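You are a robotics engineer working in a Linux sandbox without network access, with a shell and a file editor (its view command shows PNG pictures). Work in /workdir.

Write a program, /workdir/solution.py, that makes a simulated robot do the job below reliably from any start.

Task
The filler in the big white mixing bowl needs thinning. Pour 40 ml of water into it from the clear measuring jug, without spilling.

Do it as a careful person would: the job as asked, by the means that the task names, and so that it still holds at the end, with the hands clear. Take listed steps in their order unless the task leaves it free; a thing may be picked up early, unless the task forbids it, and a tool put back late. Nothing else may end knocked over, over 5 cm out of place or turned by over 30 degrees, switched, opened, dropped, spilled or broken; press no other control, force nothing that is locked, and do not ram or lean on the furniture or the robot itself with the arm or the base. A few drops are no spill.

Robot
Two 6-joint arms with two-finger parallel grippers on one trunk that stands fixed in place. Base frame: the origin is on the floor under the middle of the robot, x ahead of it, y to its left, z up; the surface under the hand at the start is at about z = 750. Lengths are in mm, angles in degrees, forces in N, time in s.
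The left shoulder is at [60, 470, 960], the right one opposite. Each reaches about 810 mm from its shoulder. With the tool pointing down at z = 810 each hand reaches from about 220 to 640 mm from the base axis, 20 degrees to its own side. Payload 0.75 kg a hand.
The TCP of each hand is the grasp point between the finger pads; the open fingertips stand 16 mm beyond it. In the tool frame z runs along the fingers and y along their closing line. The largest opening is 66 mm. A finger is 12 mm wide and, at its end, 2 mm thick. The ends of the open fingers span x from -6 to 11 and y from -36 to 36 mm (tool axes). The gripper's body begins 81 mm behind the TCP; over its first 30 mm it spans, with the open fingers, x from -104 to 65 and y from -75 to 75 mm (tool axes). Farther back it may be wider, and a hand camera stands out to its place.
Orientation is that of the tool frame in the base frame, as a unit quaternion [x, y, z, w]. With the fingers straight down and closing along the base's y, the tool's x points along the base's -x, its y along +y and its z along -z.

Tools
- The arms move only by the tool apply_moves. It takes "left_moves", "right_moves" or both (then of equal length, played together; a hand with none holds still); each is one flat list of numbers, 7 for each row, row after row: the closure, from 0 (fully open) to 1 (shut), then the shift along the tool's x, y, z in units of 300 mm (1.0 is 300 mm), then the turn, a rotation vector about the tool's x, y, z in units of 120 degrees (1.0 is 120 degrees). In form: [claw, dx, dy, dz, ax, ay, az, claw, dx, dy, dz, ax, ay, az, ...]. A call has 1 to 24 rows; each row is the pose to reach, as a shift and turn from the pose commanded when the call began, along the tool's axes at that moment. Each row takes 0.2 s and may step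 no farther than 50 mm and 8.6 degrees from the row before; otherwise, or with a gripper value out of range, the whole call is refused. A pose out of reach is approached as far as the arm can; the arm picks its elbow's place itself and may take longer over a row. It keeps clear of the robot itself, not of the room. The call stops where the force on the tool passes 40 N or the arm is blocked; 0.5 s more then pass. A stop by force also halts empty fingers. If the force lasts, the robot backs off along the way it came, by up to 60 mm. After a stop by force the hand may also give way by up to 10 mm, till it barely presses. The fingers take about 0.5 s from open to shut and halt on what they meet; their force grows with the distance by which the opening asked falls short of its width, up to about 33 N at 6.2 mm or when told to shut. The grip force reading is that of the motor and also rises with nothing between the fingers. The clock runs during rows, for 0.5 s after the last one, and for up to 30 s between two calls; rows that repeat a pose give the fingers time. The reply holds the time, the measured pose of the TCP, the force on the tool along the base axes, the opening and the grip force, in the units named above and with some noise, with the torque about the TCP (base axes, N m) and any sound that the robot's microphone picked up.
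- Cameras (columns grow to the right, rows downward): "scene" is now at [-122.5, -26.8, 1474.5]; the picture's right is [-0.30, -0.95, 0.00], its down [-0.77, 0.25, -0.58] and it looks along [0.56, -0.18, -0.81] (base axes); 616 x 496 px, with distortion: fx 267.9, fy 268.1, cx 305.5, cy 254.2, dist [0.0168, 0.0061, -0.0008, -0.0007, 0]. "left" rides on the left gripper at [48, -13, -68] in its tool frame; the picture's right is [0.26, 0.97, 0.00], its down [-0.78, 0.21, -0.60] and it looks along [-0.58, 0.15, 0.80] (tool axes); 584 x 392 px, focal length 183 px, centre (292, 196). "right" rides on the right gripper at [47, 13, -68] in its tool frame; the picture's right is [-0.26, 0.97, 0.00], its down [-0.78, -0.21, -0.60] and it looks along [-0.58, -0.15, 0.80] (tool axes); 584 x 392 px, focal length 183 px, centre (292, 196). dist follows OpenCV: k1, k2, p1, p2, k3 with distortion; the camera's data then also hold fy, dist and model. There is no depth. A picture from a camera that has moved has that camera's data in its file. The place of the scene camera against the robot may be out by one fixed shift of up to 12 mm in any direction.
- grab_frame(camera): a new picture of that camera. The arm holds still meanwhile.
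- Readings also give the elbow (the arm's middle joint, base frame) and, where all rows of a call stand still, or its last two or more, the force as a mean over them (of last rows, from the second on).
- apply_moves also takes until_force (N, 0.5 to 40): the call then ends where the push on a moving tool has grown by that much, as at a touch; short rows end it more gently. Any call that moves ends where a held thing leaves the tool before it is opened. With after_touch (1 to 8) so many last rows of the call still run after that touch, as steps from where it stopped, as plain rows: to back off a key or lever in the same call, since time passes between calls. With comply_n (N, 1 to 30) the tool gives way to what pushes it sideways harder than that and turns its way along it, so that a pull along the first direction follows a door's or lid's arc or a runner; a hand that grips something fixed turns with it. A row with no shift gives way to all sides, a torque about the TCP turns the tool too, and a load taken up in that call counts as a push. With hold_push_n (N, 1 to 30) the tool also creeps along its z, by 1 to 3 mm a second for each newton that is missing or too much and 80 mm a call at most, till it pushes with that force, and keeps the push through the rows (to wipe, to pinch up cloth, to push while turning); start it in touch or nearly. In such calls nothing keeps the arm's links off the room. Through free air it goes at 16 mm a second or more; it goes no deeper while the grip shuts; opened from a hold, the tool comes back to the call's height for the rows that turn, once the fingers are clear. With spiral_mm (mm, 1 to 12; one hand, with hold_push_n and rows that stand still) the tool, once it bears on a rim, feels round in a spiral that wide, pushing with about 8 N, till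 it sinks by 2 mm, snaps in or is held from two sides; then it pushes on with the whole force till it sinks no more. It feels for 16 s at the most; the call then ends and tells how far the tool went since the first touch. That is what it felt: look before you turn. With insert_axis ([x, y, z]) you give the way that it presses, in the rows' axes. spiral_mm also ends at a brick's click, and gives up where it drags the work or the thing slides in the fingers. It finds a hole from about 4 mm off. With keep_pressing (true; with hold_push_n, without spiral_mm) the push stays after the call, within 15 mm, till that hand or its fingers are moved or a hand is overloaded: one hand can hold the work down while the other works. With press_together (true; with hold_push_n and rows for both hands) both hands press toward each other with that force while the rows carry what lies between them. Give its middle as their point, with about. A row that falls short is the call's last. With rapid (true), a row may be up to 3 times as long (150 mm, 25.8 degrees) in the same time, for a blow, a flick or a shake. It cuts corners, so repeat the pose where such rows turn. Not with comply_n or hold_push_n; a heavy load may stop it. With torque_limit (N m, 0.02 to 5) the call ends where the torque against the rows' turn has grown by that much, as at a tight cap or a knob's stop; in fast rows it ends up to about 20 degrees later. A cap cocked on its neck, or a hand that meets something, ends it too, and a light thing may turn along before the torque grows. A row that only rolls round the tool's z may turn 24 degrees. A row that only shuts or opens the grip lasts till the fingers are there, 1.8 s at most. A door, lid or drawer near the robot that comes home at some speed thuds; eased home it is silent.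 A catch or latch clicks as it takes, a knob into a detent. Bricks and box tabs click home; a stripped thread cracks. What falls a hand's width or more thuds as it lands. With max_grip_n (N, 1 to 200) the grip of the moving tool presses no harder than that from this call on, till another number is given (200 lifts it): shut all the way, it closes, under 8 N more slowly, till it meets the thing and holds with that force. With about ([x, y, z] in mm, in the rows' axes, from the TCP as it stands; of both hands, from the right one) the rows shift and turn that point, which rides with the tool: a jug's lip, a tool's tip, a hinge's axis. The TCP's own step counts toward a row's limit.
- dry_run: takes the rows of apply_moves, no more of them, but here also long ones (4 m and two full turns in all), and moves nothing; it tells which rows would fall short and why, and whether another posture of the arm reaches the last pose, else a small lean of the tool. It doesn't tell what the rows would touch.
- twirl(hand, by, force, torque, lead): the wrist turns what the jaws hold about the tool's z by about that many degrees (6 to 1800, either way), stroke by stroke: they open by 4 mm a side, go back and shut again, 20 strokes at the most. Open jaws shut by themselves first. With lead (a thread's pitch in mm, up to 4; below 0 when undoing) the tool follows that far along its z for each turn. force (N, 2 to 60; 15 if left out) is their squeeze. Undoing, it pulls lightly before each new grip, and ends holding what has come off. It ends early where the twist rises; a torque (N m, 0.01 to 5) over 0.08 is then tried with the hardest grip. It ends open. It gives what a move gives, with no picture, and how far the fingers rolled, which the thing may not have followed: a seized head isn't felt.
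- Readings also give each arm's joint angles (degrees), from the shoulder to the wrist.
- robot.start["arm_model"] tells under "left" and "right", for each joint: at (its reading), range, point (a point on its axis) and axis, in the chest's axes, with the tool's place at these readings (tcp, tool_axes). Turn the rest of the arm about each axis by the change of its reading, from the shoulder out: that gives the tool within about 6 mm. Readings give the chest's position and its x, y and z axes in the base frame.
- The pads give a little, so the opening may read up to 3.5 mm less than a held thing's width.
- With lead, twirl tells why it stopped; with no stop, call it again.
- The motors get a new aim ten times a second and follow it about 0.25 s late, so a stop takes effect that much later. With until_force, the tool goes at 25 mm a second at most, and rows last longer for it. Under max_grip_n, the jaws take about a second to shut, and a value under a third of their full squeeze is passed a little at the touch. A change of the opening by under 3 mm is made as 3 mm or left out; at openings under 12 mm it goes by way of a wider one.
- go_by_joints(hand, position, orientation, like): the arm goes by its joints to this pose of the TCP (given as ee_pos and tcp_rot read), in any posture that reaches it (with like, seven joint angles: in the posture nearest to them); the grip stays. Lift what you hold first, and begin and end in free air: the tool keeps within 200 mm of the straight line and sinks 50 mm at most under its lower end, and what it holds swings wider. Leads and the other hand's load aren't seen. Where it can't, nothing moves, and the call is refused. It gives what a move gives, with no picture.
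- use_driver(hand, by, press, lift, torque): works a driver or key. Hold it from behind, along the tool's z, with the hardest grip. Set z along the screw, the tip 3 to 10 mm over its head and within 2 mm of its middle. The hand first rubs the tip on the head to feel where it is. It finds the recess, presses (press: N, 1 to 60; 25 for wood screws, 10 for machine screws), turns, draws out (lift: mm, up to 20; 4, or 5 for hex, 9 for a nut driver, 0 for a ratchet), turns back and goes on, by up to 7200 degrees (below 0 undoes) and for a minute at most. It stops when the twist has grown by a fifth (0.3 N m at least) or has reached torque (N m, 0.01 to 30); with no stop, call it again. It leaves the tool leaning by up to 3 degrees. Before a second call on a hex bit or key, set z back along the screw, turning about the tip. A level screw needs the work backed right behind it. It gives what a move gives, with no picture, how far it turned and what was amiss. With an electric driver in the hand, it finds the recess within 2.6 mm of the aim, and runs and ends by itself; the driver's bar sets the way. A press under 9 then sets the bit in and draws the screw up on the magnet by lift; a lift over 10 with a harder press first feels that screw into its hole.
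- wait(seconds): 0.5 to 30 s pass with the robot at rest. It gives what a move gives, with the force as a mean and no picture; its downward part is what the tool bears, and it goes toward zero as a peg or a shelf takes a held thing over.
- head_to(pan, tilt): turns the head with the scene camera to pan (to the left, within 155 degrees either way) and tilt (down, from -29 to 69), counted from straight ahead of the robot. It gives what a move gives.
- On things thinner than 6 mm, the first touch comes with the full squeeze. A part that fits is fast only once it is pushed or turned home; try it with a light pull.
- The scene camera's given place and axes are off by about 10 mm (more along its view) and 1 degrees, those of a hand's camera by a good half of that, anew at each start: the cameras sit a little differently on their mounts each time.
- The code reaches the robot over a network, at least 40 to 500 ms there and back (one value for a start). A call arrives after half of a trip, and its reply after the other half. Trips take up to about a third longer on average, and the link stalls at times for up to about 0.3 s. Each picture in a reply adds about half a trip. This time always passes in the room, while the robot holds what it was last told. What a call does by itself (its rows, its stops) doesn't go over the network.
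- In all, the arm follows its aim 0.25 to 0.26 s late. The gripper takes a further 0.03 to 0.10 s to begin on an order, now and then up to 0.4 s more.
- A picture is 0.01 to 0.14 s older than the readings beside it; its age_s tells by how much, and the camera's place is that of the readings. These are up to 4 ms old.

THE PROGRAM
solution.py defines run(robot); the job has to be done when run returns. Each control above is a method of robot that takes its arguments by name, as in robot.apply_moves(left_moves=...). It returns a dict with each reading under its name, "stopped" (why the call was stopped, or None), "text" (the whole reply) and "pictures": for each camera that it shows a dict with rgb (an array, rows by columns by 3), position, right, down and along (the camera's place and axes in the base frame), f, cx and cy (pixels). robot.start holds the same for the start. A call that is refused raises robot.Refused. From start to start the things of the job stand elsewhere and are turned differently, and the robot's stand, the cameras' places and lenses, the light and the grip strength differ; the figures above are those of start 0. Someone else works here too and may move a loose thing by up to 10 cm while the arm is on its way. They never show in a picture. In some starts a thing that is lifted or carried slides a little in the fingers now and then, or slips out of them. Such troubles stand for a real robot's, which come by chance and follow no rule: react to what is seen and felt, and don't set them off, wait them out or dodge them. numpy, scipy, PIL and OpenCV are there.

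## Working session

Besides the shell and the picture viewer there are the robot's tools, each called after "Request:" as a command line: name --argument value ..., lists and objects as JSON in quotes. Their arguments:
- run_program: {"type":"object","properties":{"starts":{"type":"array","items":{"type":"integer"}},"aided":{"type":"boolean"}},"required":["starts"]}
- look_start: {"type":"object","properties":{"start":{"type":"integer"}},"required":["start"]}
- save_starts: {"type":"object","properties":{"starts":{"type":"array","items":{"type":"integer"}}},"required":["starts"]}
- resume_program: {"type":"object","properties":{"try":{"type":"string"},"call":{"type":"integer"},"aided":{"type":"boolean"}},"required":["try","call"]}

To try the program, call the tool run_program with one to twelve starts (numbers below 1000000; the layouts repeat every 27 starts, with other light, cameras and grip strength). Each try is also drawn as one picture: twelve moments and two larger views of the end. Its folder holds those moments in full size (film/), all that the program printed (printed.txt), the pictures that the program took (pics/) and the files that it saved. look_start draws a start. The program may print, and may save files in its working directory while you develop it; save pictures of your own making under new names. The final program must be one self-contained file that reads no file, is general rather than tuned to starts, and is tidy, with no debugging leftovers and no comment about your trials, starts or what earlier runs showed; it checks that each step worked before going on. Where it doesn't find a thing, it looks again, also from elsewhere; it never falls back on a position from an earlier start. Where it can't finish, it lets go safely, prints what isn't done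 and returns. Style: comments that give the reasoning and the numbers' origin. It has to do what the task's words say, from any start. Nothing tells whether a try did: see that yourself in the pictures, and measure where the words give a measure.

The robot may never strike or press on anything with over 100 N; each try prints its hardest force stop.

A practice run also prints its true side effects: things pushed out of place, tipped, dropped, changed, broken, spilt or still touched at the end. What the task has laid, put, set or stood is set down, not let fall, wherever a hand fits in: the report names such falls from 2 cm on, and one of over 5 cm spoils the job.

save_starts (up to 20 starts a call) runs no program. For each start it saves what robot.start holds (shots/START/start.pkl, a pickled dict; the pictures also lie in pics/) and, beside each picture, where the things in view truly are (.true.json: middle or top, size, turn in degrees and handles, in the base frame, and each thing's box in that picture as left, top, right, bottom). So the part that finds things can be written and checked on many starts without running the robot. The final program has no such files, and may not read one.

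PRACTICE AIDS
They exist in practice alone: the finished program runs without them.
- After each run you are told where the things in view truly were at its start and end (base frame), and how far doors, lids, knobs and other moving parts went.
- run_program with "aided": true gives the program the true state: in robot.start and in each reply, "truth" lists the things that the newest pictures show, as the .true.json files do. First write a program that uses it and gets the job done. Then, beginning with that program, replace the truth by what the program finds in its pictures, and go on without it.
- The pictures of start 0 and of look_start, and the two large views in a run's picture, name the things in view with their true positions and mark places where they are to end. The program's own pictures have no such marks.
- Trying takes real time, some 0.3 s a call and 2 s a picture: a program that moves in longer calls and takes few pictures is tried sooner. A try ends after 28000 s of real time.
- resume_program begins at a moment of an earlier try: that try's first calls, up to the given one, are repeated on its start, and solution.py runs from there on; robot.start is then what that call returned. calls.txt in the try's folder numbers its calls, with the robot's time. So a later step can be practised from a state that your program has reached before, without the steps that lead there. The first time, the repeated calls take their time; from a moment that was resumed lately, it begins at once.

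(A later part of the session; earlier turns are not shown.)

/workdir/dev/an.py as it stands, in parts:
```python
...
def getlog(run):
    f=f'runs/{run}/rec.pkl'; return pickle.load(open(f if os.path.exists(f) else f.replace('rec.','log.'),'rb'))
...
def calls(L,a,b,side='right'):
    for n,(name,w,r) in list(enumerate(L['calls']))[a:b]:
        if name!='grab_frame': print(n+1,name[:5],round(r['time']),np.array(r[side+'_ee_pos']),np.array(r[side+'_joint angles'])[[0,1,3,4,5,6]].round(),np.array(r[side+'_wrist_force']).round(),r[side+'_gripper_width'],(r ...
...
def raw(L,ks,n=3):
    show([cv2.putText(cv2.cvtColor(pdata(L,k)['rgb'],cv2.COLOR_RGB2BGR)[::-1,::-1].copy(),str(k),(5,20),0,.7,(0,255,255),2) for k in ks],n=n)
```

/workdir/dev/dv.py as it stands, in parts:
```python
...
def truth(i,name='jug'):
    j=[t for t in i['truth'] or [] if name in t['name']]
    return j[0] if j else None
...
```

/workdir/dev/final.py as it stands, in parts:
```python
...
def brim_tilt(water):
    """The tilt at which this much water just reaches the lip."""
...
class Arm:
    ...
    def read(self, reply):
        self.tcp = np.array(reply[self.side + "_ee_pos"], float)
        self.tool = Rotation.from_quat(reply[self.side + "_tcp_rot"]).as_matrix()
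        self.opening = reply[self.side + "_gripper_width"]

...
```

```bash
cd /workdir && cat > dev/a11.py <<'E'
exec(open('dev/an.py').read())
L=getlog('048_start453')
a=L['pics'][39][2]['call']; b=L['pics'][47][2]['call']
calls(L,a,b)
for k in range(38,49):
    c,d,i=L['pics'][k]; j=truth(i); print(k,c,i['call'],j and (j['centre'],j['tilt'],j['yaw']),end=' | ')
print(brim_tilt(213.6))
raw(L,[26,27,28,29,41,42,43,44,45],3)
E
python3 dev/a11.py
```

```text
176 apply 317 [366.2 -29.7 865.8] [  36.   42.   86.   72.   67. -123.] [-13. -10.   4.] 30.1 
177 apply 319 [359.4 -11.8 839.8] [  40.   41.   95.   85.   54. -126.] [15. 10. -9.] 30.1 
178 apply 321 [359.6 -11.2 850.1] [  40.   40.   95.   86.   54. -127.] [13. 10. -9.] 30.1 
179 apply 324 [356.6  -6.4 856.4] [  38.   48.   96.  105.   71. -146.] [-5. -4.  6.] 30.1 
180 apply 325 [357.2  -9.8 842.9] [  38.   49.   95.  104.   71. -146.] [-13.  -8.   9.] 30.1 
181 apply 326 [357.5  -9.7 843.1] [  38.   49.   95.  104.   72. -146.] [-12.  -7.   7.] 16.0 
182 apply 328 [354.1   1.9 842.4] [  39.   50.   94.  105.   71. -145.] [-10. -11.   8.] 16.0 
183 apply 329 [354.8   4.9 841.2] [  39.   50.   93.  106.   70. -144.] [-10. -10.   7.] 16.0 
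184 apply 330 [354.6   6.6 842. ] [  40.   50.   93.  105.   70. -146.] [-9. -8.  6.] 4.9 
185 apply 332 [354.8   6.8 842.2] [  40.   50.   93.  106.   70. -146.] [ 1.  1. -1.] 15.7 
186 apply 333 [354.1  10.1 840.5] [  40.   51.   92.  106.   70. -144.] [-10. -12.   8.] 15.7 
187 apply 334 [354.   11.2 841. ] [  40.   51.   92.  106.   70. -145.] [-8. -7.  6.] 4.1 
188 apply 336 [353.   10.8 849.6] [  40.   49.   93.  104.   68. -142.] [ 12.  10. -15.] 3.4 
189 apply 339 [354.2  13.4 990.3] [  40.   31.   93.   96.   65. -121.] [ -2.  -0. -14.] 3.2 
190 apply 343 [ 598.8  -61.4 1126.1] [ 31.  28.  67.  67.  22. -55.] [-10.  -6.  -8.] 3.2 
191 apply 345 [ 587.9  -59.5 1123.8] [ 31.  27.  67.  61.  26. -33.] [ 9.  6. -8.] 2.7 
192 apply 346 [ 579.7  -63.7 1155.4] [ 31.  24.  67.  62.  27. -34.] [13.  8. -6.] 2.7 
195 apply 350 [ 590.7  -49.3 1088.6] [ 31.  30.  71.  86.  26. -50.] [-5. -1.  0.] 2.7 
197 apply 353 [ 583.2  -46.  1083.2] [ 31.  30.  71.  85.  29. -40.] [-1.  0. -2.] 2.7 
199 apply 355 [ 580.6  -44.6 1082.2] [ 31.  30.  72.  85.  30. -36.] [ 0.  0. -2.] 2.7 
201 apply 358 [ 598.9  -67.6 1144.8] [ 31.  26.  67.  68.  22. -59.] [  5.   2. -10.] 2.7 
202 apply 362 [ 347.7   -6.1 1040.5] [  38.   28.   88.   90.   74. -121.] [1. 0. 2.] 2.7 
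203 apply 365 [347.3  -4.5 934.6] [  38.   39.   91.   93.   75. -136.] [0. 0. 2.] 2.7 
204 apply 366 [348.8  -1.8 915.6] [  38.   42.   90.   94.   75. -136.] [-14. -11.   3.] 2.7 
205 apply 368 [347.4  -2.5 887. ] [  38.   46.   90.   95.   75. -139.] [-14. -11.   3.] 2.7 
206 apply 370 [350.2   0.  849. ] [  38.   52.   87.   97.   76. -145.] [ 3.  2. -3.] 2.7 stopped in row 11 (right hand): the force on the t
207 apply 372 [350.2  -0.1 848.8] [  38.   52.   87.   97.   76. -145.] [ 4.  3. -2.] 2.7 stopped in row 4 (right hand): the force on the to
209 apply 373 [350.1  -0.6 848.1] [  38.   52.   87.   96.   76. -144.] [ 2.  1. -2.] 15.7 
210 apply 375 [356.4 -13.3 845.2] [  36.   52.   88.   95.   77. -145.] [ 8.  7. -2.] 15.8 
211 apply 376 [356.2 -13.6 845.2] [  36.   52.   88.   95.   77. -145.] [ 3.  4. -0.] 29.9 
212 apply 378 [377.4 -68.1 836.2] [  29.   52.   90.   90.   82. -146.] [ 12.   8. -10.] 29.9 
213 apply 381 [ 399.5 -118.8  859.9] [  25.   39.   94.   69.   72. -128.] [16.  8. -8.] 29.9 
214 apply 383 [ 402.2 -124.3  889.7] [  24.   35.   94.   68.   73. -124.] [13.  8. -7.] 29.9 
215 apply 384 [ 399.7 -125.4  972.7] [  24.   26.   91.   64.   78. -112.] [-3. -1. -9.] 29.9 
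216 apply 387 [ 432.8  -96.  1012.9] [ 39.  30.  58.  16.  85. -66.] [-19. -15.  -9.] 65.9 
218 apply 393 [ 433.3  -95.1 1013.5] [ 39.  30.  58.  16.  85. -66.] [-11. -10.  -6.] 65.9 
38 right 171 ([432.0, 16.0, 822.0], 0, -153.0) | 39 right 174 ([432.0, 16.0, 822.0], 0, -153.0) | 40 scene 192 ([603.0, -123.0, 1099.0], 35, 137.0) | 41 right 193 ([603.0, -123.0, 1100.0], 35, 137.0) | 42 right 195 ([605.0, -101.0, 1020.0], 45, 137.0) | 43 right 197 ([587.0, -92.0, 1010.0], 54, 134.0) | 44 right 199 ([580.0, -88.0, 1007.0], 59, 132.0) | 45 right 207 ([429.0, 15.0, 826.0], 5, -155.0) | 46 right 216 ([433.0, 17.0, 822.0], 0, -156.0) | 47 left 218 ([433.0, 17.0, 822.0], 0, -156.0) | 48 left 220 ([433.0, 17.0, 822.0], 0, -156.0) | 63.30753015954994
```

View /workdir/dev/m.png

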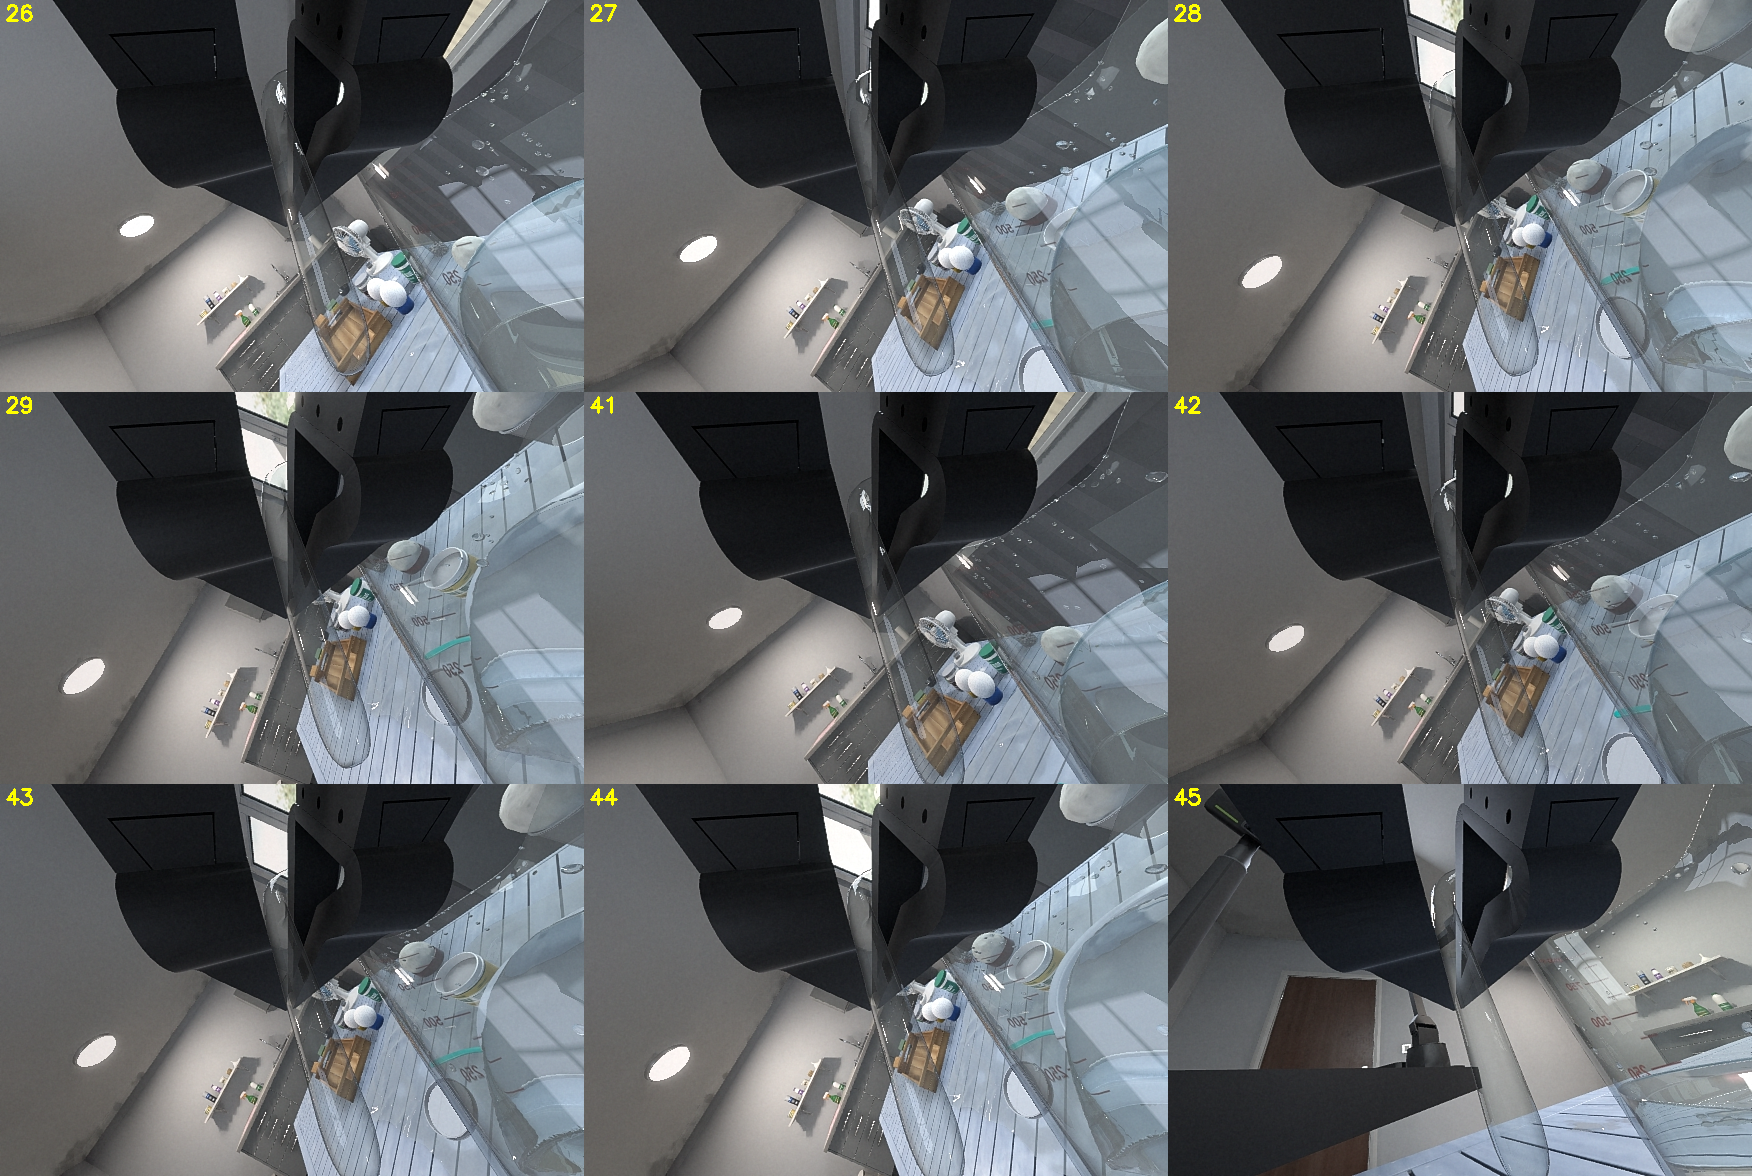

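```bash
cd /workdir; wc dev/final.py; sed -n 1,330p dev/final.py
```

```text
 1112  7339 56812 dev/final.py
"""Pour 40 ml of water from the measuring jug into the mixing bowl.

The robot has no scales and the jug's marks are 125 ml apart, so the amount comes from geometry:

1. The right hand stands the jug so that its scale faces the left hand.
2. The left hand's camera reads the water level from six sides; the level gives the volume.
3. The volume gives the tilt at which the water reaches the lip. The right hand tips the jug over
   the bowl a few degrees beyond that tilt, for a fixed time, and stands it on the table again.
4. The level is read again. Water cannot be taken back, so each dip aims a little low, and a
   small dip follows if too much is missing.

Lengths are in mm, angles in degrees, volumes in ml. "Axes" are matrices whose columns are x, y, z.
The jug's frame has its origin in the middle of its base, x toward the spout and z up.
"""
from collections import namedtuple
from contextlib import suppress

import cv2
import numpy as np
from scipy.spatial.transform import Rotation

cv2.setNumThreads(1)

AMOUNT = 40.0           # from the task
NEAR = 3.0              # a smaller shortfall is within the scatter of one more dip
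ATTEMPTS = 8            # how often a step is tried before giving up

# The robot and the table, from the robot's description and its arm model.
TABLE = 750.0
WRIST = 199.8           # from the wrist's centre to the TCP
SHOULDER = {"left": np.array([60.0, 470.0, 960.0]), "right": np.array([60.0, -470.0, 960.0])}
CAMERA = {"left": np.array([47.5, -12.7, -67.3]), "right": np.array([47.5, 12.6, -68.2])}
UP = np.array([0.0, 0.0, 1.0])
DOWN = np.diag([-1.0, 1.0, -1.0])   # tool axes with the fingers straight down
# Parked hands are high, to the sides, and out of the scene camera's view of the work.
PARK = {"left": np.array([330.0, 380.0, 1090.0]), "right": np.array([330.0, -420.0, 1090.0])}

# More of the robot, measured in its own pictures.
DECK_EDGE, DECK_TOP = 180.0, 833.0  # x and z of the deck that carries the arms
# The low side of a level hand (fingers, camera, wrist), and the outline of an open fingertip; tool frame.
UNDERSIDE = np.array([(11, -25, 0), (11, 25, 0), (25, -35, -40), (25, 35, -40), (68, -8, -80), (68, 34, -80),
                      (38, -25, -140), (38, 25, -140), (38, -25, -182), (38, 25, -182), (28, 0, -230)])
FINGERTIP = np.array([(13.3, 44.6, -8), (9, 33, 15.6), (-1.5, 33, 15.6), (-8.5, 34.6, -8)])

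# The jug's shape, measured in pictures from all round; jug frame.
HEIGHT, FOOT_RADIUS, TOP_RADIUS, WALL = 145.0, 49.35, 59.2, 2.15
FLOOR_RING, BASE_RING = (47.3, 4.0), (48.6, 0.4)        # radius and height of the bottom's two visible edges
SPOUT_LENGTH, SPOUT_HALF_ANGLE = 10.5, 24.5
LIP = np.array([69.5, 0.0, HEIGHT])
MARKS = (20.5, 36.4, 51.9, 66.7, 80.8, 94.5, 107.7, 120.6)   # heights of the red marks, 125 ml apart
MARKS_FROM, SHORT_MARKS_TO, LONG_MARKS_TO, SCALE = 66.3, 75.8, 83.9, 76   # angles from the spout; SCALE: their middle
HANDLE = np.array([(-60, 0, 130.4), (-72, 0, 130.8), (-81.5, 0, 130), (-91.5, 0, 123.5), (-95, 0, 113),
                   (-94.3, 0, 100), (-91.4, 0, 32)])    # its middle line, from the wall down to its free end
HANDLE_SECTION, HANDLE_TAIL = (5.6, 11.5, 2.55), 6.7    # half thickness, half width, squareness; rounded end
BAR = np.array([-93.5, 0.0, 86.0])                      # the straight part, where the fingers take it
# The cone that the water fills: its radius at z = 0 and z = 145, and its floor. Fitted to the marks' volumes.
INSIDE_FOOT, INSIDE_TOP, INSIDE_FLOOR = 47.84, 57.87, 3.67

# The bowl's rim, measured in pictures.
RIM_HEIGHT, RIM_OUTSIDE, RIM_INSIDE = 831.0, 122.5, 107.0

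# The hand takes the handle from the side, one finger inside its loop. Tipping the jug is then a turn about
# the fingers' length, which their flat faces carry, and not one about the pinch, which only friction would.
# pitch: fingers below level; yaw: hand turned away from the jug, so that its body clears the rim;
# height: on the bar; depth: of the bar behind the TCP.
Hold = namedtuple("Hold", "pitch yaw height depth")
ENTRY = Hold(28, 0, 103, 13)    # steep enough to clear the deck: for coming in and for nudging the jug
SLOPING = Hold(18, 12, 95, 25)  # for carrying from wherever the jug stands
FLAT = Hold(8, 12, 86, 24)      # for pouring
# The gap between shut fingers widens toward the palm, so the opening tells how deep the 11 mm bar lies.
# Above SEATED it can still shoot deeper with a jerk; below LOOSE the fingertips meet and it wobbles.
GRIPPED, SEATED, LOOSE = (0.3, 14), 4.25, 1.35
SAG = 2.8   # the pads yield to the jug's weight by this angle (the jug's tilt against the hand's, measured)

# Where the left camera reads the level from: angle beside the scale, elevation, distance. Low enough to see
# the water's edge sharply, high enough for the hand to clear the table and the jug.
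VIEWS = ((-4, 38, 270), (-18, 36, 214), (-18, 31, 207), (-4, 29, 205), (10, 31, 207), (6, 37, 215))


class Trouble(Exception):
    """A step did not work."""


class Blocked(Trouble):
    """A move was stopped."""


# ---------------------------------------------------------------------------------------------- geometry

def unit(v):
    v = np.asarray(v, float)
    return v / np.linalg.norm(v, axis=-1, keepdims=True)


def level_dir(degrees):
    a = np.radians(degrees)
    return np.stack([np.cos(a), np.sin(a), 0 * a], -1)


def heading(v):
    return np.degrees(np.arctan2(v[1], v[0]))


def wrapped(degrees):
    return (degrees + 180) % 360 - 180


def turn(vector):
    """Rotation matrix (or matrices) of a rotation vector."""
    return Rotation.from_rotvec(vector, degrees=True).as_matrix()


def turn_vector(matrix):
    return Rotation.from_matrix(matrix).as_rotvec(degrees=True)


def frame(z, x):
    """Axes with this z, and with x as near to the given one as can be."""
    z = unit(z)
    x = unit(x - z * (x @ z))
    return np.column_stack([x, np.cross(z, x), z])


def jug_axes(spout, tilt=0.0):
    """Axes of a jug whose spout has this heading and is tipped down by tilt."""
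    return turn(spout * UP) @ turn([0, tilt, 0])


def wrist(tcp, tool):
    return tcp - WRIST * tool[:, 2]


def planned_grip(side, hold):
    """The TCP and the tool's axes in the jug's frame; side 1 is from the jug's right, -1 from its left."""
    axes = frame(jug_axes(side * (90 - hold.yaw), hold.pitch)[:, 0], -UP)
    return np.array([BAR[0], 0, hold.height]) + hold.depth * axes[:, 2], axes


def hand_pose(grip, base, axes, back=0.0):
    """The hand's pose for a jug at base with these axes, drawn back along the fingers."""
    tool = axes @ grip[1]
    return base + axes @ grip[0] - back * tool[:, 2], tool


def clears_deck(tcp, tool):
    points = tcp + UNDERSIDE @ tool.T
    return np.all((points[:, 0] > DECK_EDGE + 15) | (points[:, 2] > DECK_TOP + 5))


# ------------------------------------------------------------------------------------------------- water

def inside_radius(z):
    return INSIDE_FOOT + (INSIDE_TOP - INSIDE_FOOT) * z / HEIGHT


def volume(level):
    """What the upright jug holds up to this height: a cone's frustum."""
    low, high = inside_radius(INSIDE_FLOOR), inside_radius(level)
    return np.pi / 3 * (level - INSIDE_FLOOR) * (low ** 2 + low * high + high ** 2) / 1000


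def brim_tilt(water):
    """The tilt at which this much water just reaches the lip."""
    tilts = np.arange(85, 5, -0.25)
    z = np.linspace(INSIDE_FLOOR, HEIGHT, 200)
    r = inside_radius(z)
    # A level plane through the lip's inner face cuts a circular segment off each slice of the jug.
    chord = np.clip(((z - HEIGHT) / np.tan(np.radians(tilts))[:, None] + LIP[0] - 2.5) / r, -1, 1)
    areas = r * r * (np.arccos(chord) - chord * np.sqrt(1 - chord * chord))
    return np.interp(water, areas.mean(1) * (HEIGHT - INSIDE_FLOOR) / 1000, tilts)


def excess_for(share):
    """How far a dip has to go beyond the brim tilt to pour this share of the water.

    Calibrated with the level gauge for the timing of Job.pour. Nothing runs at first, since the
    water needs some head and some time to get over the lip.
    """
    return np.interp(share, [0, 0.015, 0.035, 0.155, 0.235], [2.4, 3.0, 3.5, 6.6, 8.3])


# ---------------------------------------------------------------------------------------------- pictures
# A clear jug has no colour of its own to look for. So each thing is drawn as short strokes, and its state
# is searched for at which the picture bears most of them out. The number of strokes borne out is the
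# fit's "merit". Each limit set on a merit lies between what background and what the real thing scores.

# cue: (channel, slope per pixel that counts half, whether the side of the edge matters)
CUES = {"finger": ("plain", 0.03, True), "dark": ("table", 0.012, True), "line": ("light", 0.015, False),
        "bright": ("light", 0.015, True), "blue": ("blue", 0.005, True), "tint": ("blue", 0.005, False),
        "red": ("red", 0.05, True)}


def smooth(image, sigma):
    return cv2.GaussianBlur(image, (0, 0), sigma)


def sample(image, uv):
    return cv2.remap(image, uv.astype(np.float32), None, cv2.INTER_LINEAR, borderValue=0)


def coarseness(blur):
    """Strongly blurred maps are kept at a fraction of the picture's size."""
    return 4 if blur >= 4 else 2 if blur >= 2 else 1


class Picture:
    """A picture with its camera. Channels are logarithmic, so brightness and colour cast drop out of slopes."""

    def __init__(self, data, gap):
        left, _, right = np.linalg.svd([data["right"], data["down"], data["along"]])
        self.axes = left @ right
        self.eye = np.array(data["position"], float)
        self.focal = np.array([data["f"], data.get("fy", data["f"])])
        self.centre = np.array([data["cx"], data["cy"]]) - 0.5
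        self.dist = data.get("dist", [0, 0])[:2]
        red, green, blue = cv2.split(np.log(smooth(data["rgb"].astype(np.float32), 0.7) + 10))
        light = (red + green + blue) / 3
        # Closing wipes out the dark gaps between the table's planks, which are under `gap` pixels wide.
        table = cv2.morphologyEx(light, cv2.MORPH_CLOSE, cv2.getStructuringElement(cv2.MORPH_ELLIPSE, (gap, gap)))
        self.lit = cv2.erode((table > np.percentile(table, 92) - 0.75).astype(np.float32), np.ones((gap, gap)))
        broad_red = cv2.morphologyEx(smooth(red - green, 1.0), cv2.MORPH_OPEN, np.ones((7, 7)))
        self.channels = {"plain": np.exp(light - np.percentile(light, 92)), "light": light, "table": table,
                         "blue": smooth(green - blue, 0.7), "red": smooth(red - green, 0.4) - broad_red}
        self.maps = {}

    def project(self, points):
        local = (points - self.eye) @ self.axes.T
        xy = local[..., :2] / np.maximum(local[..., 2:], 5)
        if any(self.dist):
            r2 = np.minimum((xy ** 2).sum(-1, keepdims=True), 3)
            xy = xy * (1 + self.dist[0] * r2 + self.dist[1] * r2 ** 2)
        return xy * self.focal + self.centre

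    def slope(self, cue):
        """The cue's gradient; for the thin red marks, their height over the surroundings."""
        if cue not in self.maps:
            channel = self.channels[CUES[cue][0]]
            if cue == "red":
                self.maps[cue] = channel - smooth(channel, 3)
            else:
                slope = np.dstack([cv2.Scharr(channel, -1, 1, 0), cv2.Scharr(channel, -1, 0, 1)]) / 32
                self.maps[cue] = slope * self.lit[..., None] if cue == "dark" else slope
        return self.maps[cue]

    def harmonics(self, cue, blur):
        """Edge directions as a short Fourier series: it can be blurred and still tell directions apart."""
        if (cue, blur) not in self.maps:
            _, half, signed = CUES[cue]
            if blur:
                scale = 1 / coarseness(blur)
                small = [(k, cv2.resize(image, None, fx=scale, fy=scale, interpolation=cv2.INTER_AREA))
                         for k, image in self.harmonics(cue, 0)]
                maps = [(k, smooth(image, blur * scale) * max(1, blur)) for k, image in small]
            elif cue == "red":
                red = self.channels["red"].clip(0) ** 2
                red = red / (cv2.dilate(red, np.ones((3, 3))) + half ** 2)
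                maps = [(0, np.dstack([red - smooth(red, 8), 0 * red]))]
            else:
                slope = self.slope(cue)
                size, angle = np.hypot(slope[..., 0], slope[..., 1]), np.arctan2(slope[..., 1], slope[..., 0])
                strength = size ** 2 / (cv2.dilate(size, np.ones((3, 3))) ** 2 + half ** 2)
                maps = [(k, np.dstack([np.cos(k * angle), np.sin(k * angle)]) * (weight * strength)[..., None])
                        for k, weight in zip((1, 3, 5) if signed else (2, 4, 6), (0.45, 0.35, 0.2))]
            self.maps[cue, blur] = maps
        return self.maps[cue, blur]


class Outline:
    """Short strokes: where they are, how they run, and what should be seen there."""

    def __init__(self):
        self.points, self.runs = np.zeros((0, 3)), np.zeros((0, 3))
        self.cues, self.parts, self.weights = np.zeros(0, "U8"), np.zeros(0, "U8"), np.zeros(0)

    def add(self, part, line, cue, weight=1.0):
        line = np.asarray(line, float)
        count = len(line) - 1
        self.points = np.vstack([self.points, (line[1:] + line[:-1]) / 2])
        self.runs = np.vstack([self.runs, np.diff(line, axis=0)])
        self.cues = np.append(self.cues, [cue] * count)
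        self.parts = np.append(self.parts, [part] * count)
        self.weights = np.append(self.weights, np.full(count, weight))


def normals(picture, model, state, outline):
    """Picture places of the strokes, and their unit normals toward the side where the channel is higher."""
    uv = picture.project(model.place(state[None], outline, outline.points))[0]
    ahead = picture.project(model.place(state[None], outline, outline.points + 0.1 * outline.runs))[0]
    run = unit(ahead - uv + 1e-9)
    return uv, np.column_stack([-run[:, 1], run[:, 0]])


def merits(picture, model, state, states, blur):
    """The merit of each of the states, which all lie near enough to state to share its outline."""
    outline = model.outline(picture, state)
    normal = normals(picture, model, state, outline)[1]
    angle = np.arctan2(normal[:, 1], normal[:, 0])
    uv = (picture.project(model.place(states, outline, outline.points)) + 0.5) / coarseness(blur) - 0.5
    support = np.zeros(uv.shape[:2])
    for cue in set(outline.cues):
        own = outline.cues == cue
        for k, image in picture.harmonics(cue, blur):
            value = sample(image, uv[:, own])
            support[:, own] += value[..., 0] * np.cos(k * angle[own]) + value[..., 1] * np.sin(k * angle[own])
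    return support @ outline.weights


def merit_of(picture, model, state):
    return merits(picture, model, state, state[None], 0.7)[0]


def scan(picture, standing, middle, reach, blur=1.3, tile=60):
    """Places within reach of middle, best first, where the model standing(place) fits the picture."""
    def square(half, step):
        ticks = np.arange(-half, half + 1, step)
        return np.stack(np.meshgrid(ticks, ticks), -1).reshape(-1, 2)

    found, grid = [], square(tile / 2, 4)
    for place in middle[:2] + square(reach, tile):
        model = standing(place)
        states = np.tile(model.expected, (len(grid), 1))
        states[:, :2] += grid
        scores = merits(picture, model, model.expected, states, blur)
        found.append((scores.max(), tuple(states[scores.argmax(), :2])))
    return [np.array(place) for _, place in sorted(found, reverse=True)]


def search(picture, model, rng, blurs, count=500):
    """Cross-entropy search: draw states, keep the best, draw again around those, on ever sharper maps."""
    state, spread, weight = model.expected, model.prior, np.linalg.inv(model.prior)
```

```bash
cd /workdir; sed -n 330,720p dev/final.py
```

```text
    state, spread, weight = model.expected, model.prior, np.linalg.inv(model.prior)
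    for blur in blurs:
        states = rng.multivariate_normal(state, spread, count, method="cholesky")
        away = states - model.expected
        scores = merits(picture, model, state, states, blur) - 0.5 * ((away @ weight) * away).sum(1)
        best = states[np.argsort(-scores)[:count // 12]]
        spread = 0.3 * spread + 0.7 * (best - state).T @ (best - state) / len(best)
        state = best.mean(0)
    return state


def edge_offsets(picture, outline, uv, normal, reach):
    """Distance along each stroke's normal to the nearest fitting edge, and how clear that edge is (0 to 1)."""
    steps = np.arange(-3 * reach, 3 * reach + 0.1, 0.2)
    run = np.column_stack([normal[:, 1], -normal[:, 0]])
    offset, clear = np.zeros(len(uv)), np.zeros(len(uv))
    for cue in set(outline.cues):
        own = outline.cues == cue
        _, half, signed = CUES[cue]
        places = uv[own, None] + steps[:, None] * normal[own, None]
        value = np.mean([sample(picture.slope(cue), places + s * run[own, None]) for s in (-1.5, 0, 1.5)], 0)
        if cue != "red":
            across = (value * normal[own, None]).sum(-1)
            value = (across if signed else np.abs(across)) * across ** 2 / ((value ** 2).sum(-1) + 1e-12)
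        strength = value.clip(0) / (np.abs(value) + half)
        peak = (value[:, 1:-1] > value[:, :-2]) & (value[:, 1:-1] >= value[:, 2:])
        appeal = peak * strength[:, 1:-1] * np.exp(-0.5 * (steps[1:-1] / reach) ** 2)
        row, best = np.arange(own.sum()), appeal.argmax(1) + 1
        before, at, after = (value[row, best + k] for k in (-1, 0, 1))
        offset[own] = steps[best] + 0.1 * (after - before) / np.maximum(2 * at - before - after, 1e-9)
        clear[own] = (appeal.max(1) > 0) * strength[row, best] ** 2
    return offset * (clear > 0), clear


def refine(picture, model, state):
    """Robust least squares on the strokes' distances to the edges, which are good to about 0.6 pixels."""
    weight = np.linalg.inv(model.prior)
    nudge = 0.01 * np.sqrt(np.diag(model.prior))
    for reach in (2, 1.5, 1.2, 1, 1, 1):
        outline = model.outline(picture, state)
        uv, normal = normals(picture, model, state, outline)
        offset, clear = edge_offsets(picture, outline, uv, normal, reach)
        moved = picture.project(model.place(state + np.diag(nudge), outline, outline.points))
        jacobian = ((moved - uv) * normal).sum(-1).T / nudge
        change = np.zeros(len(state))
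        for _ in range(4):
            miss = offset - jacobian @ change
            trust = outline.weights * clear / (1 + (miss / (0.5 * reach)) ** 2) ** 2 / 0.6 ** 2
            change = np.linalg.solve(jacobian.T @ (trust[:, None] * jacobian) + weight,
                                     jacobian.T @ (trust * offset) - weight @ (state - model.expected))
        state = state + change
    return state


class Fit:
    """The best of a few searches for a model in a picture; widest is the blur to begin with, in pixels."""

    def __init__(self, picture, model, rng, widest=8, tries=2):
        blurs = [blur for blur in (8, 8, 6, 6, 4, 4, 4, 3, 3, 2, 2, 2, 1.3, 1.3, 1.3, 0.7, 0.7) if blur <= widest]
        states = [refine(picture, model, search(picture, model, rng, blurs)) for _ in range(tries)]
        scores = [merit_of(picture, model, state) for state in states]
        self.model, self.state, self.merit = model, states[np.argmax(scores)], max(scores)

    @property
    def pose(self):
        return self.model.pose(self.state)


def plumb(picture):
    """The true vertical, where the room's upright edges meet, and how many pixels of edge agree on it."""
    light = picture.channels["light"]
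    low, high = np.percentile(light, [1, 99.5])
    grey = np.clip((light - low) / (high - low) * 255, 0, 255).astype(np.uint8)
    ends = cv2.createLineSegmentDetector(scale=1.0, quant=1.0).detect(grey)[0]
    ends = np.zeros((0, 2, 2)) if ends is None else ends.reshape(-1, 2, 2)
    length = np.linalg.norm(ends[:, 1] - ends[:, 0], axis=1)
    rays = unit(np.dstack([(ends - picture.centre) / picture.focal, np.ones((len(ends), 2))]) @ picture.axes)
    # The plane through the eye and an upright edge contains the vertical. Edges far below or above the
    # eye are left out: there, level ones can pass for upright.
    across = np.linalg.norm(unit(rays.sum(1))[:, :2], axis=1)
    planes = unit(np.cross(rays[:, 0], rays[:, 1]))
    upright = (length > 14) & (across > 0.5) & (np.abs(planes[:, 2]) < np.radians(20) * across)
    planes, length = planes[upright] / across[upright, None], length[upright]
    slopes, offsets, noise = planes[:, :2], np.degrees(planes[:, 2]), np.hypot(0.3, 12 / length)
    # The edges vote on how the vertical leans against the arm's idea of it; the winner is then refined.
    ticks = np.arange(-18, 18.1, 0.4)
    leans = np.stack(np.meshgrid(ticks, ticks), -1).reshape(-1, 2)
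    votes = np.exp(-0.5 * ((leans @ slopes.T + offsets) / noise) ** 2) @ np.minimum(length, 60)
    best = winner = leans[(votes - 0.5 * (leans ** 2).sum(1)).argmax()]
    for _ in range(8):
        trust = 1 / noise ** 2 / (1 + ((slopes @ best + offsets) / noise / 1.5) ** 2) ** 2
        best = np.linalg.solve(slopes.T @ (trust[:, None] * slopes) + np.eye(2) / 9,
                               winner / 9 - slopes.T @ (trust * offsets))
    return unit([*np.radians(best), 1]), votes.max()


# ------------------------------------------------------------------------------------------------ models
# Each has an expected state and its covariance (prior), gives its outline, and places that for many states.

class Fingers:
    """The hand's own fingertips. State: the camera's true shift (3) and turn (3) on its mount."""

    def __init__(self, picture, arm):
        self.picture, self.tcp, self.tool, self.opening = picture, arm.tcp, arm.tool, arm.opening
        self.expected, self.prior = np.zeros(6), np.diag([4, 4, 9, 0.5, 0.5, 0.5]) ** 2

    def outline(self, picture, state):
        outline = Outline()
        for corners in (FINGERTIP.copy(), FINGERTIP[::-1] * [1, -1, 1]):
            corners[:, 1] -= np.sign(corners[:, 1]) * (66 - self.opening) / 2
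            for start, end, pieces in zip(corners, corners[1:], (12, 4, 12)):
                outline.add("finger", np.linspace(start, end, pieces + 1) @ self.tool.T + self.tcp, "finger")
        return outline

    def place(self, states, outline, points):
        eye, axes = self.picture.eye, self.picture.axes
        local = (points - eye) @ axes.T - states[:, None, :3]
        return local @ turn(states[:, 3:]) @ axes + eye


class Bowl:
    """The white rim. State: its middle (3)."""

    def __init__(self, place):
        self.expected, self.prior = np.r_[place, RIM_HEIGHT], np.eye(3) * 4.0 ** 2

    def outline(self, picture, state):
        ring, outline = level_dir(np.linspace(0, 360, 49)), Outline()
        for cue in ("bright", "blue"):
            outline.add("outside", RIM_OUTSIDE * ring[::-1] - UP, cue)
            outline.add("inside", RIM_INSIDE * ring, cue)
        return outline

    def place(self, states, outline, points):
        return points + states[:, None]


# What shows of the jug in each kind of view: (part, cue, weight).
ABOVE = [("side", "dark", 1), ("water1", "dark", 0.7), ("water2", "dark", 1), ("base", "dark", 1),
         ("rim1", "dark", 0.5), ("rim2", "dark", 0.5)]
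FACING = [("handle", "dark", 1), ("handle", "line", 0.5), ("spout", "line", 1), ("marks", "red", 1),
          ("figures", "red", 2)]
BESIDE = [("side", "dark", 1), ("water1", "line", 0.5), ("water2", "line", 0.5), ("water1", "blue", 0.5),
          ("floor", "line", 0.5), ("handle", "dark", 1.5), ("handle", "line", 1), ("marks", "red", 0.5),
          ("figures", "red", 0.5)]
GAUGE = [("side", "dark", 1), ("water1", "blue", 1), ("water1", "line", 0.5), ("water2", "blue", 0.5),
         ("water2", "line", 0.5), ("floor", "line", 0.5), ("floor", "tint", 0.5), ("base", "dark", 0.5),
         ("handle", "dark", 1), ("handle", "line", 0.5), ("marks", "red", 0.7), ("figures", "red", 0.7)]


def radius(z):
    return FOOT_RADIUS + (TOP_RADIUS - FOOT_RADIUS) * z / HEIGHT


def on_wall(angle, z, inset=0.0):
    angle, z = np.broadcast_arrays(angle, z)
    return level_dir(angle) * (radius(z) - inset)[:, None] + z[:, None] * UP


def on_rim(angle):
    beak = np.clip(1 - np.abs(wrapped(angle)) / SPOUT_HALF_ANGLE, 0, 1)
    return on_wall(angle, HEIGHT, -SPOUT_LENGTH * beak ** 2 * (3 - 2 * beak))


def handle_lines(eye):
    """The two sides and the end of the handle as seen from eye; its section is a rounded rectangle."""
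    thick, wide, squareness = HANDLE_SECTION
    pieces = zip(HANDLE, HANDLE[1:], (2, 2, 2, 2, 2, 10))
    path = np.vstack([np.linspace(start, end, count, endpoint=False) for start, end, count in pieces] + [HANDLE[-1]])
    run = unit(np.gradient(path, axis=0))
    out, aside = np.cross(run, [0, 1, 0]), unit(np.cross(run, eye - path))
    u, v, power = thick * (aside * out).sum(1), wide * aside[:, 1], squareness / (squareness - 1)
    size = (np.abs(u) ** power + np.abs(v) ** power) ** (1 / power)
    bulge = (thick * np.sign(u) * np.abs(u / size) ** (power - 1))[:, None] * out
    bulge[:, 1] += wide * np.sign(v) * np.abs(v / size) ** (power - 1)
    tip = path[-1] + HANDLE_TAIL * run[-1]
    end = [path[-1] + bulge[-1], tip + 0.6 * bulge[-1], tip - 0.6 * bulge[-1], path[-1] - bulge[-1]]
    return [path + bulge, (path - bulge)[::-1], end]


class Jug:
    """State: the place of PIVOT (3), the turn from the expected axes (3), the water's level and slope (3).

    spread is how far each of these may be off. camera_turn is how far the camera's direction may be off,
    which shifts and turns the jug together.
    """
    PIVOT = np.array([0, 0, 60.0])

    def __init__(self, picture, base, axes, level, spread, looks, camera_turn=0.0):
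        self.axes, self.looks = axes, looks
        self.expected = np.r_[base + axes @ self.PIVOT, 0, 0, 0, level, 0, 0]
        lever = np.zeros((9, 3))
        lever[:3] = np.cross(np.eye(3), self.expected[:3] - picture.eye).T * np.radians(1)
        lever[3:6] = np.eye(3)
        self.prior = np.diag(spread) ** 2 + camera_turn ** 2 * lever @ lever.T

    def pose(self, state):
        axes = turn(state[3:6]) @ self.axes
        return state[:3] - axes @ self.PIVOT, axes

    def place(self, states, outline, points):
        afloat = np.char.startswith(outline.parts, "water")
        local = np.repeat((points - self.PIVOT)[None], len(states), 0)
        local[:, afloat, 2] += states[:, 6:7] + np.tan(np.radians(states[:, 7:9])) @ points[afloat, :2].T
        return local @ (turn(states[:, 3:6]) @ self.axes).transpose(0, 2, 1) + states[:, None, :3]

    def outline(self, picture, state):
        """Rings are split where the sight lines touch the wall: part 1 is the near arc, part 2 the far one."""
        base, axes = self.pose(state)
        eye = (picture.eye - base) @ axes
        facing = heading(eye)
        half = np.degrees(np.arccos(np.clip(radius(eye[2]) / np.hypot(*eye[:2]), -0.9, 0.95)))
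        near = facing + np.linspace(-half, half, 25)
        whole = np.r_[near, facing + np.linspace(half, 360 - half, 31)[1:]]
        surface = state[6] + radius(state[6]) * level_dir(whole)[:, :2] @ np.tan(np.radians(state[7:9]))
        water, rim, z = on_wall(whole, surface, WALL) * [1, 1, 0], on_rim(whole), np.linspace(4, 140, 21)
        short, long = np.linspace(MARKS_FROM, SHORT_MARKS_TO, 4), np.linspace(MARKS_FROM, LONG_MARKS_TO, 7)
        lines = {"side": [on_wall(facing + half, z), on_wall(facing - half, z[::-1])],
                 "water1": [water[:25]], "water2": [water[24:]], "rim1": [rim[:25][::-1]], "rim2": [rim[24:]],
                 "floor": [level_dir(near) * FLOOR_RING[0] + FLOOR_RING[1] * UP],
                 "base": [level_dir(near) * BASE_RING[0] + BASE_RING[1] * UP],
                 "spout": [on_rim(np.linspace(-24, 24, 9))], "handle": handle_lines(eye),
                 "marks": [on_wall(long if i % 2 else short, mark) for i, mark in enumerate(MARKS)],
                 "figures": [on_wall(np.linspace(88, 104, 5), mark) for mark in MARKS[1::2]]}
        outline = Outline()
        for part, cue, weight in self.looks:
            for line in lines[part]:
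                outline.add(part, line, cue, weight)
        return outline


# -------------------------------------------------------------------------------------------------- arms

class Arm:
    """Moves one hand by poses in the base frame, and makes up for how far the soft joints trail them."""

    def __init__(self, robot, side):
        self.robot, self.side, self.shoulder = robot, side, SHOULDER[side]
        self.claw, self.slipped = 0.0, False
        self.read(robot.start)
        self.aim_here()

    def read(self, reply):
        self.tcp = np.array(reply[self.side + "_ee_pos"], float)
        self.tool = Rotation.from_quat(reply[self.side + "_tcp_rot"]).as_matrix()
        self.opening = reply[self.side + "_gripper_width"]

    def aim_here(self):
        """At the start and after a stop, the robot takes the measured pose as the commanded one."""
        self.aim_tcp, self.aim_tool = self.tcp, self.tool
        self.droop, self.twist = np.zeros(3), np.eye(3)

    def play(self, poses, **options):
        """Commands the poses, one a row (0.2 s), in the units and the 24 rows a call of apply_moves."""
        for first in range(0, len(poses), 24):
            rows = []
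            for tcp, tool in poses[first:first + 24]:
                rows += [self.claw, *(tcp - self.aim_tcp) @ self.aim_tool / 300,
                         *turn_vector(self.aim_tool.T @ tool) / 120]
            reply = self.robot.apply_moves(**{self.side + "_moves": [float(v) for v in rows]}, **options)
            self.read(reply)
            self.aim_tcp, self.aim_tool = tcp, tool
            if reply["stopped"]:
                self.aim_here()
                self.slipped |= "left the tool" in reply["stopped"]
                raise Blocked(f"the {self.side} arm was stopped ({reply['stopped']})")

    def glide(self, centre, tool, step, swing, hold=1, **options):
        """Takes the wrist's centre along a straight line, by at most step mm and swing degrees a row."""
        start, change = wrist(self.aim_tcp, self.aim_tool), turn_vector(tool @ self.aim_tool.T)
        length, angle = np.linalg.norm(centre - start), np.linalg.norm(change)
        count = int(max(length / step, angle / swing, (length + WRIST * np.radians(angle)) / 49)) + 1
        poses = []
        for part in np.linspace(0, 1, count + 1)[1:]:
            axes = turn(part * change) @ self.aim_tool
            poses.append((start + part * (centre - start) + WRIST * axes[:, 2], axes))
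        self.play(poses + poses[-1:] * hold, **options)

    def go(self, tcp, tool, step=15, swing=3, rounds=0, within=4):
        """Goes to a pose, then corrects for what is missing up to `rounds` times."""
        centre = wrist(tcp, tool)
        try:
            self.glide(centre + self.droop, self.twist @ tool, step, swing)
        except Blocked:
            # The joints' friction alone can pass for a collision; a real one stops the slow move too.
            self.glide(centre, tool, step / 3, swing / 3)
        for _ in range(rounds):
            askew = turn_vector(tool @ self.tool.T)
            if np.linalg.norm(tcp - self.tcp) < within and np.linalg.norm(askew) < within / 4:
                break
            self.droop = self.droop + 0.8 * (centre - wrist(self.tcp, self.tool))
            self.twist = turn(0.8 * askew) @ self.twist
            self.go(tcp, tool, 5, 1)

    def set_jaws(self, opening):
        self.claw = 1 - opening / 66
        self.play([(self.aim_tcp, self.aim_tool)] * 3)

    def reach(self, tcp, tool):
        return np.linalg.norm(wrist(tcp, tool) - self.shoulder)

    def drawn_in(self, tcp, tool, reach=535):
        """The pose, shifted level toward the shoulder until the wrist is within reach.

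        Beyond about 535 mm the arm is so stretched that its friction reads almost like a collision.
        """
        out = wrist(tcp, tool) - self.shoulder
        excess = np.hypot(*out[:2]) - np.sqrt(reach ** 2 - out[2] ** 2)
        return tcp - max(excess, 0) * level_dir(heading(out)), tool

    def viewpoint(self, target, bearing, elevation, distance, skew=0):
        """The pose from which the camera sees the target below the fingers; skew turns the hand aside."""
        away = turn(bearing * UP) @ turn([0, -elevation, 0])[:, 0]
        tool = turn(-skew * UP) @ frame(-away, -UP) @ turn([0, 17, 0])
        return target + distance * away - tool @ CAMERA[self.side], tool

    def look_from(self, tcp, tool):
        self.go(*self.drawn_in(tcp, tool, 555), step=30, swing=6)

    def park(self):
        self.go(PARK[self.side], DOWN, step=30, swing=6)


# --------------------------------------------------------------------------------------------------- job

class Job:
    def __init__(self, robot):
        self.robot, self.rng = robot, np.random.default_rng(0)
        self.left, self.right = Arm(robot, "left"), Arm(robot, "right")
        self.mount = None                       # the right camera's shift and turn on its mount
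        self.room = self.bowl = None            # the scene with the hands parked; the middle of the bowl's rim
        self.origin = None                      # where the jug was first found
        self.place = self.spout = None          # where it stands, and its spout's heading
        self.level = 32.0                       # of the water; until it is seen, a jug a quarter full
        self.stand = None                       # place and spout heading at which to set it down
        self.grip = self.picked = None          # the hand in the jug's frame; the jug's pose when it was gripped
        self.near_jug = self.lifted = self.dipped = False
        self.too_high = 0.0                     # how much higher the hand set the jug down than it took it
        self.poured = 0.0

    # ---- finding things

    def picture(self, camera):
        data = self.robot.grab_frame(camera=camera)["pictures"][camera]
        picture = Picture(data, gap=3 if camera == "scene" else 5)
        if camera == "right":
            # This camera guides the fingers into the handle, so its mount is first measured against them.
            if self.mount is None:
                self.mount = Fit(picture, Fingers(picture, self.right), self.rng).state
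            picture.eye = picture.eye + self.mount[:3] @ picture.axes
            picture.axes = turn(self.mount[3:]).T @ picture.axes
        return picture

    def spot_bowl(self, picture, middle, reach):
        """The middle of the bowl's rim, or None."""
        model = Bowl(scan(picture, Bowl, middle, reach)[0])
        sight = model.expected - picture.eye
        model.prior += 0.04 ** 2 * np.outer(sight, sight)   # the distance is known to about 4 %
        seen = Fit(picture, model, self.rng, widest=2)
        return seen.state if seen.merit > 40 else None

    def standing_jugs(self, picture, middle, reach, blur):
        def standing(place):
            return Jug(picture, np.r_[place, TABLE], np.eye(3), self.level, np.ones(9), ABOVE)

        return scan(picture, standing, middle, reach, blur)

    def survey(self, pan):
        """Finds the bowl in the scene, and gives the two likeliest places of the jug within reach."""
        self.left.park()
        self.right.park()
        self.robot.head_to(pan=pan, tilt=50)
        picture = self.picture("scene")
        bowl = self.spot_bowl(picture, np.array([600.0, -80.0]), 300)
        if bowl is None:
            return []
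        self.room, self.bowl, places = picture, bowl, []
        for place in self.standing_jugs(picture, np.array([400.0, -50.0]), 300, 1.3):
            if 220 < place[0] < 620 and all(np.linalg.norm(place - other) > 130 for other in places + [bowl[:2]]):
                places.append(place)
        return places[:2]

    def overview(self, place, bearings):
        """Looks for the jug near place from above, from one bearing after another, until its spout is clear."""
        arm, headings = self.right, np.arange(0, 360, 3)
        arm.claw = 0.0
        for bearing in bearings:
            arm.look_from(*arm.viewpoint(np.r_[place[:2], TABLE + 70], bearing, 55, 290))
            picture = self.picture("right")
            guess = np.r_[self.standing_jugs(picture, place, 120, 3)[0], TABLE]   # it may have been moved by 100
            model = Jug(picture, guess, np.eye(3), self.level, [8, 8, 5, .3, .3, .1, 8, .05, .05], ABOVE, 2.0)
```

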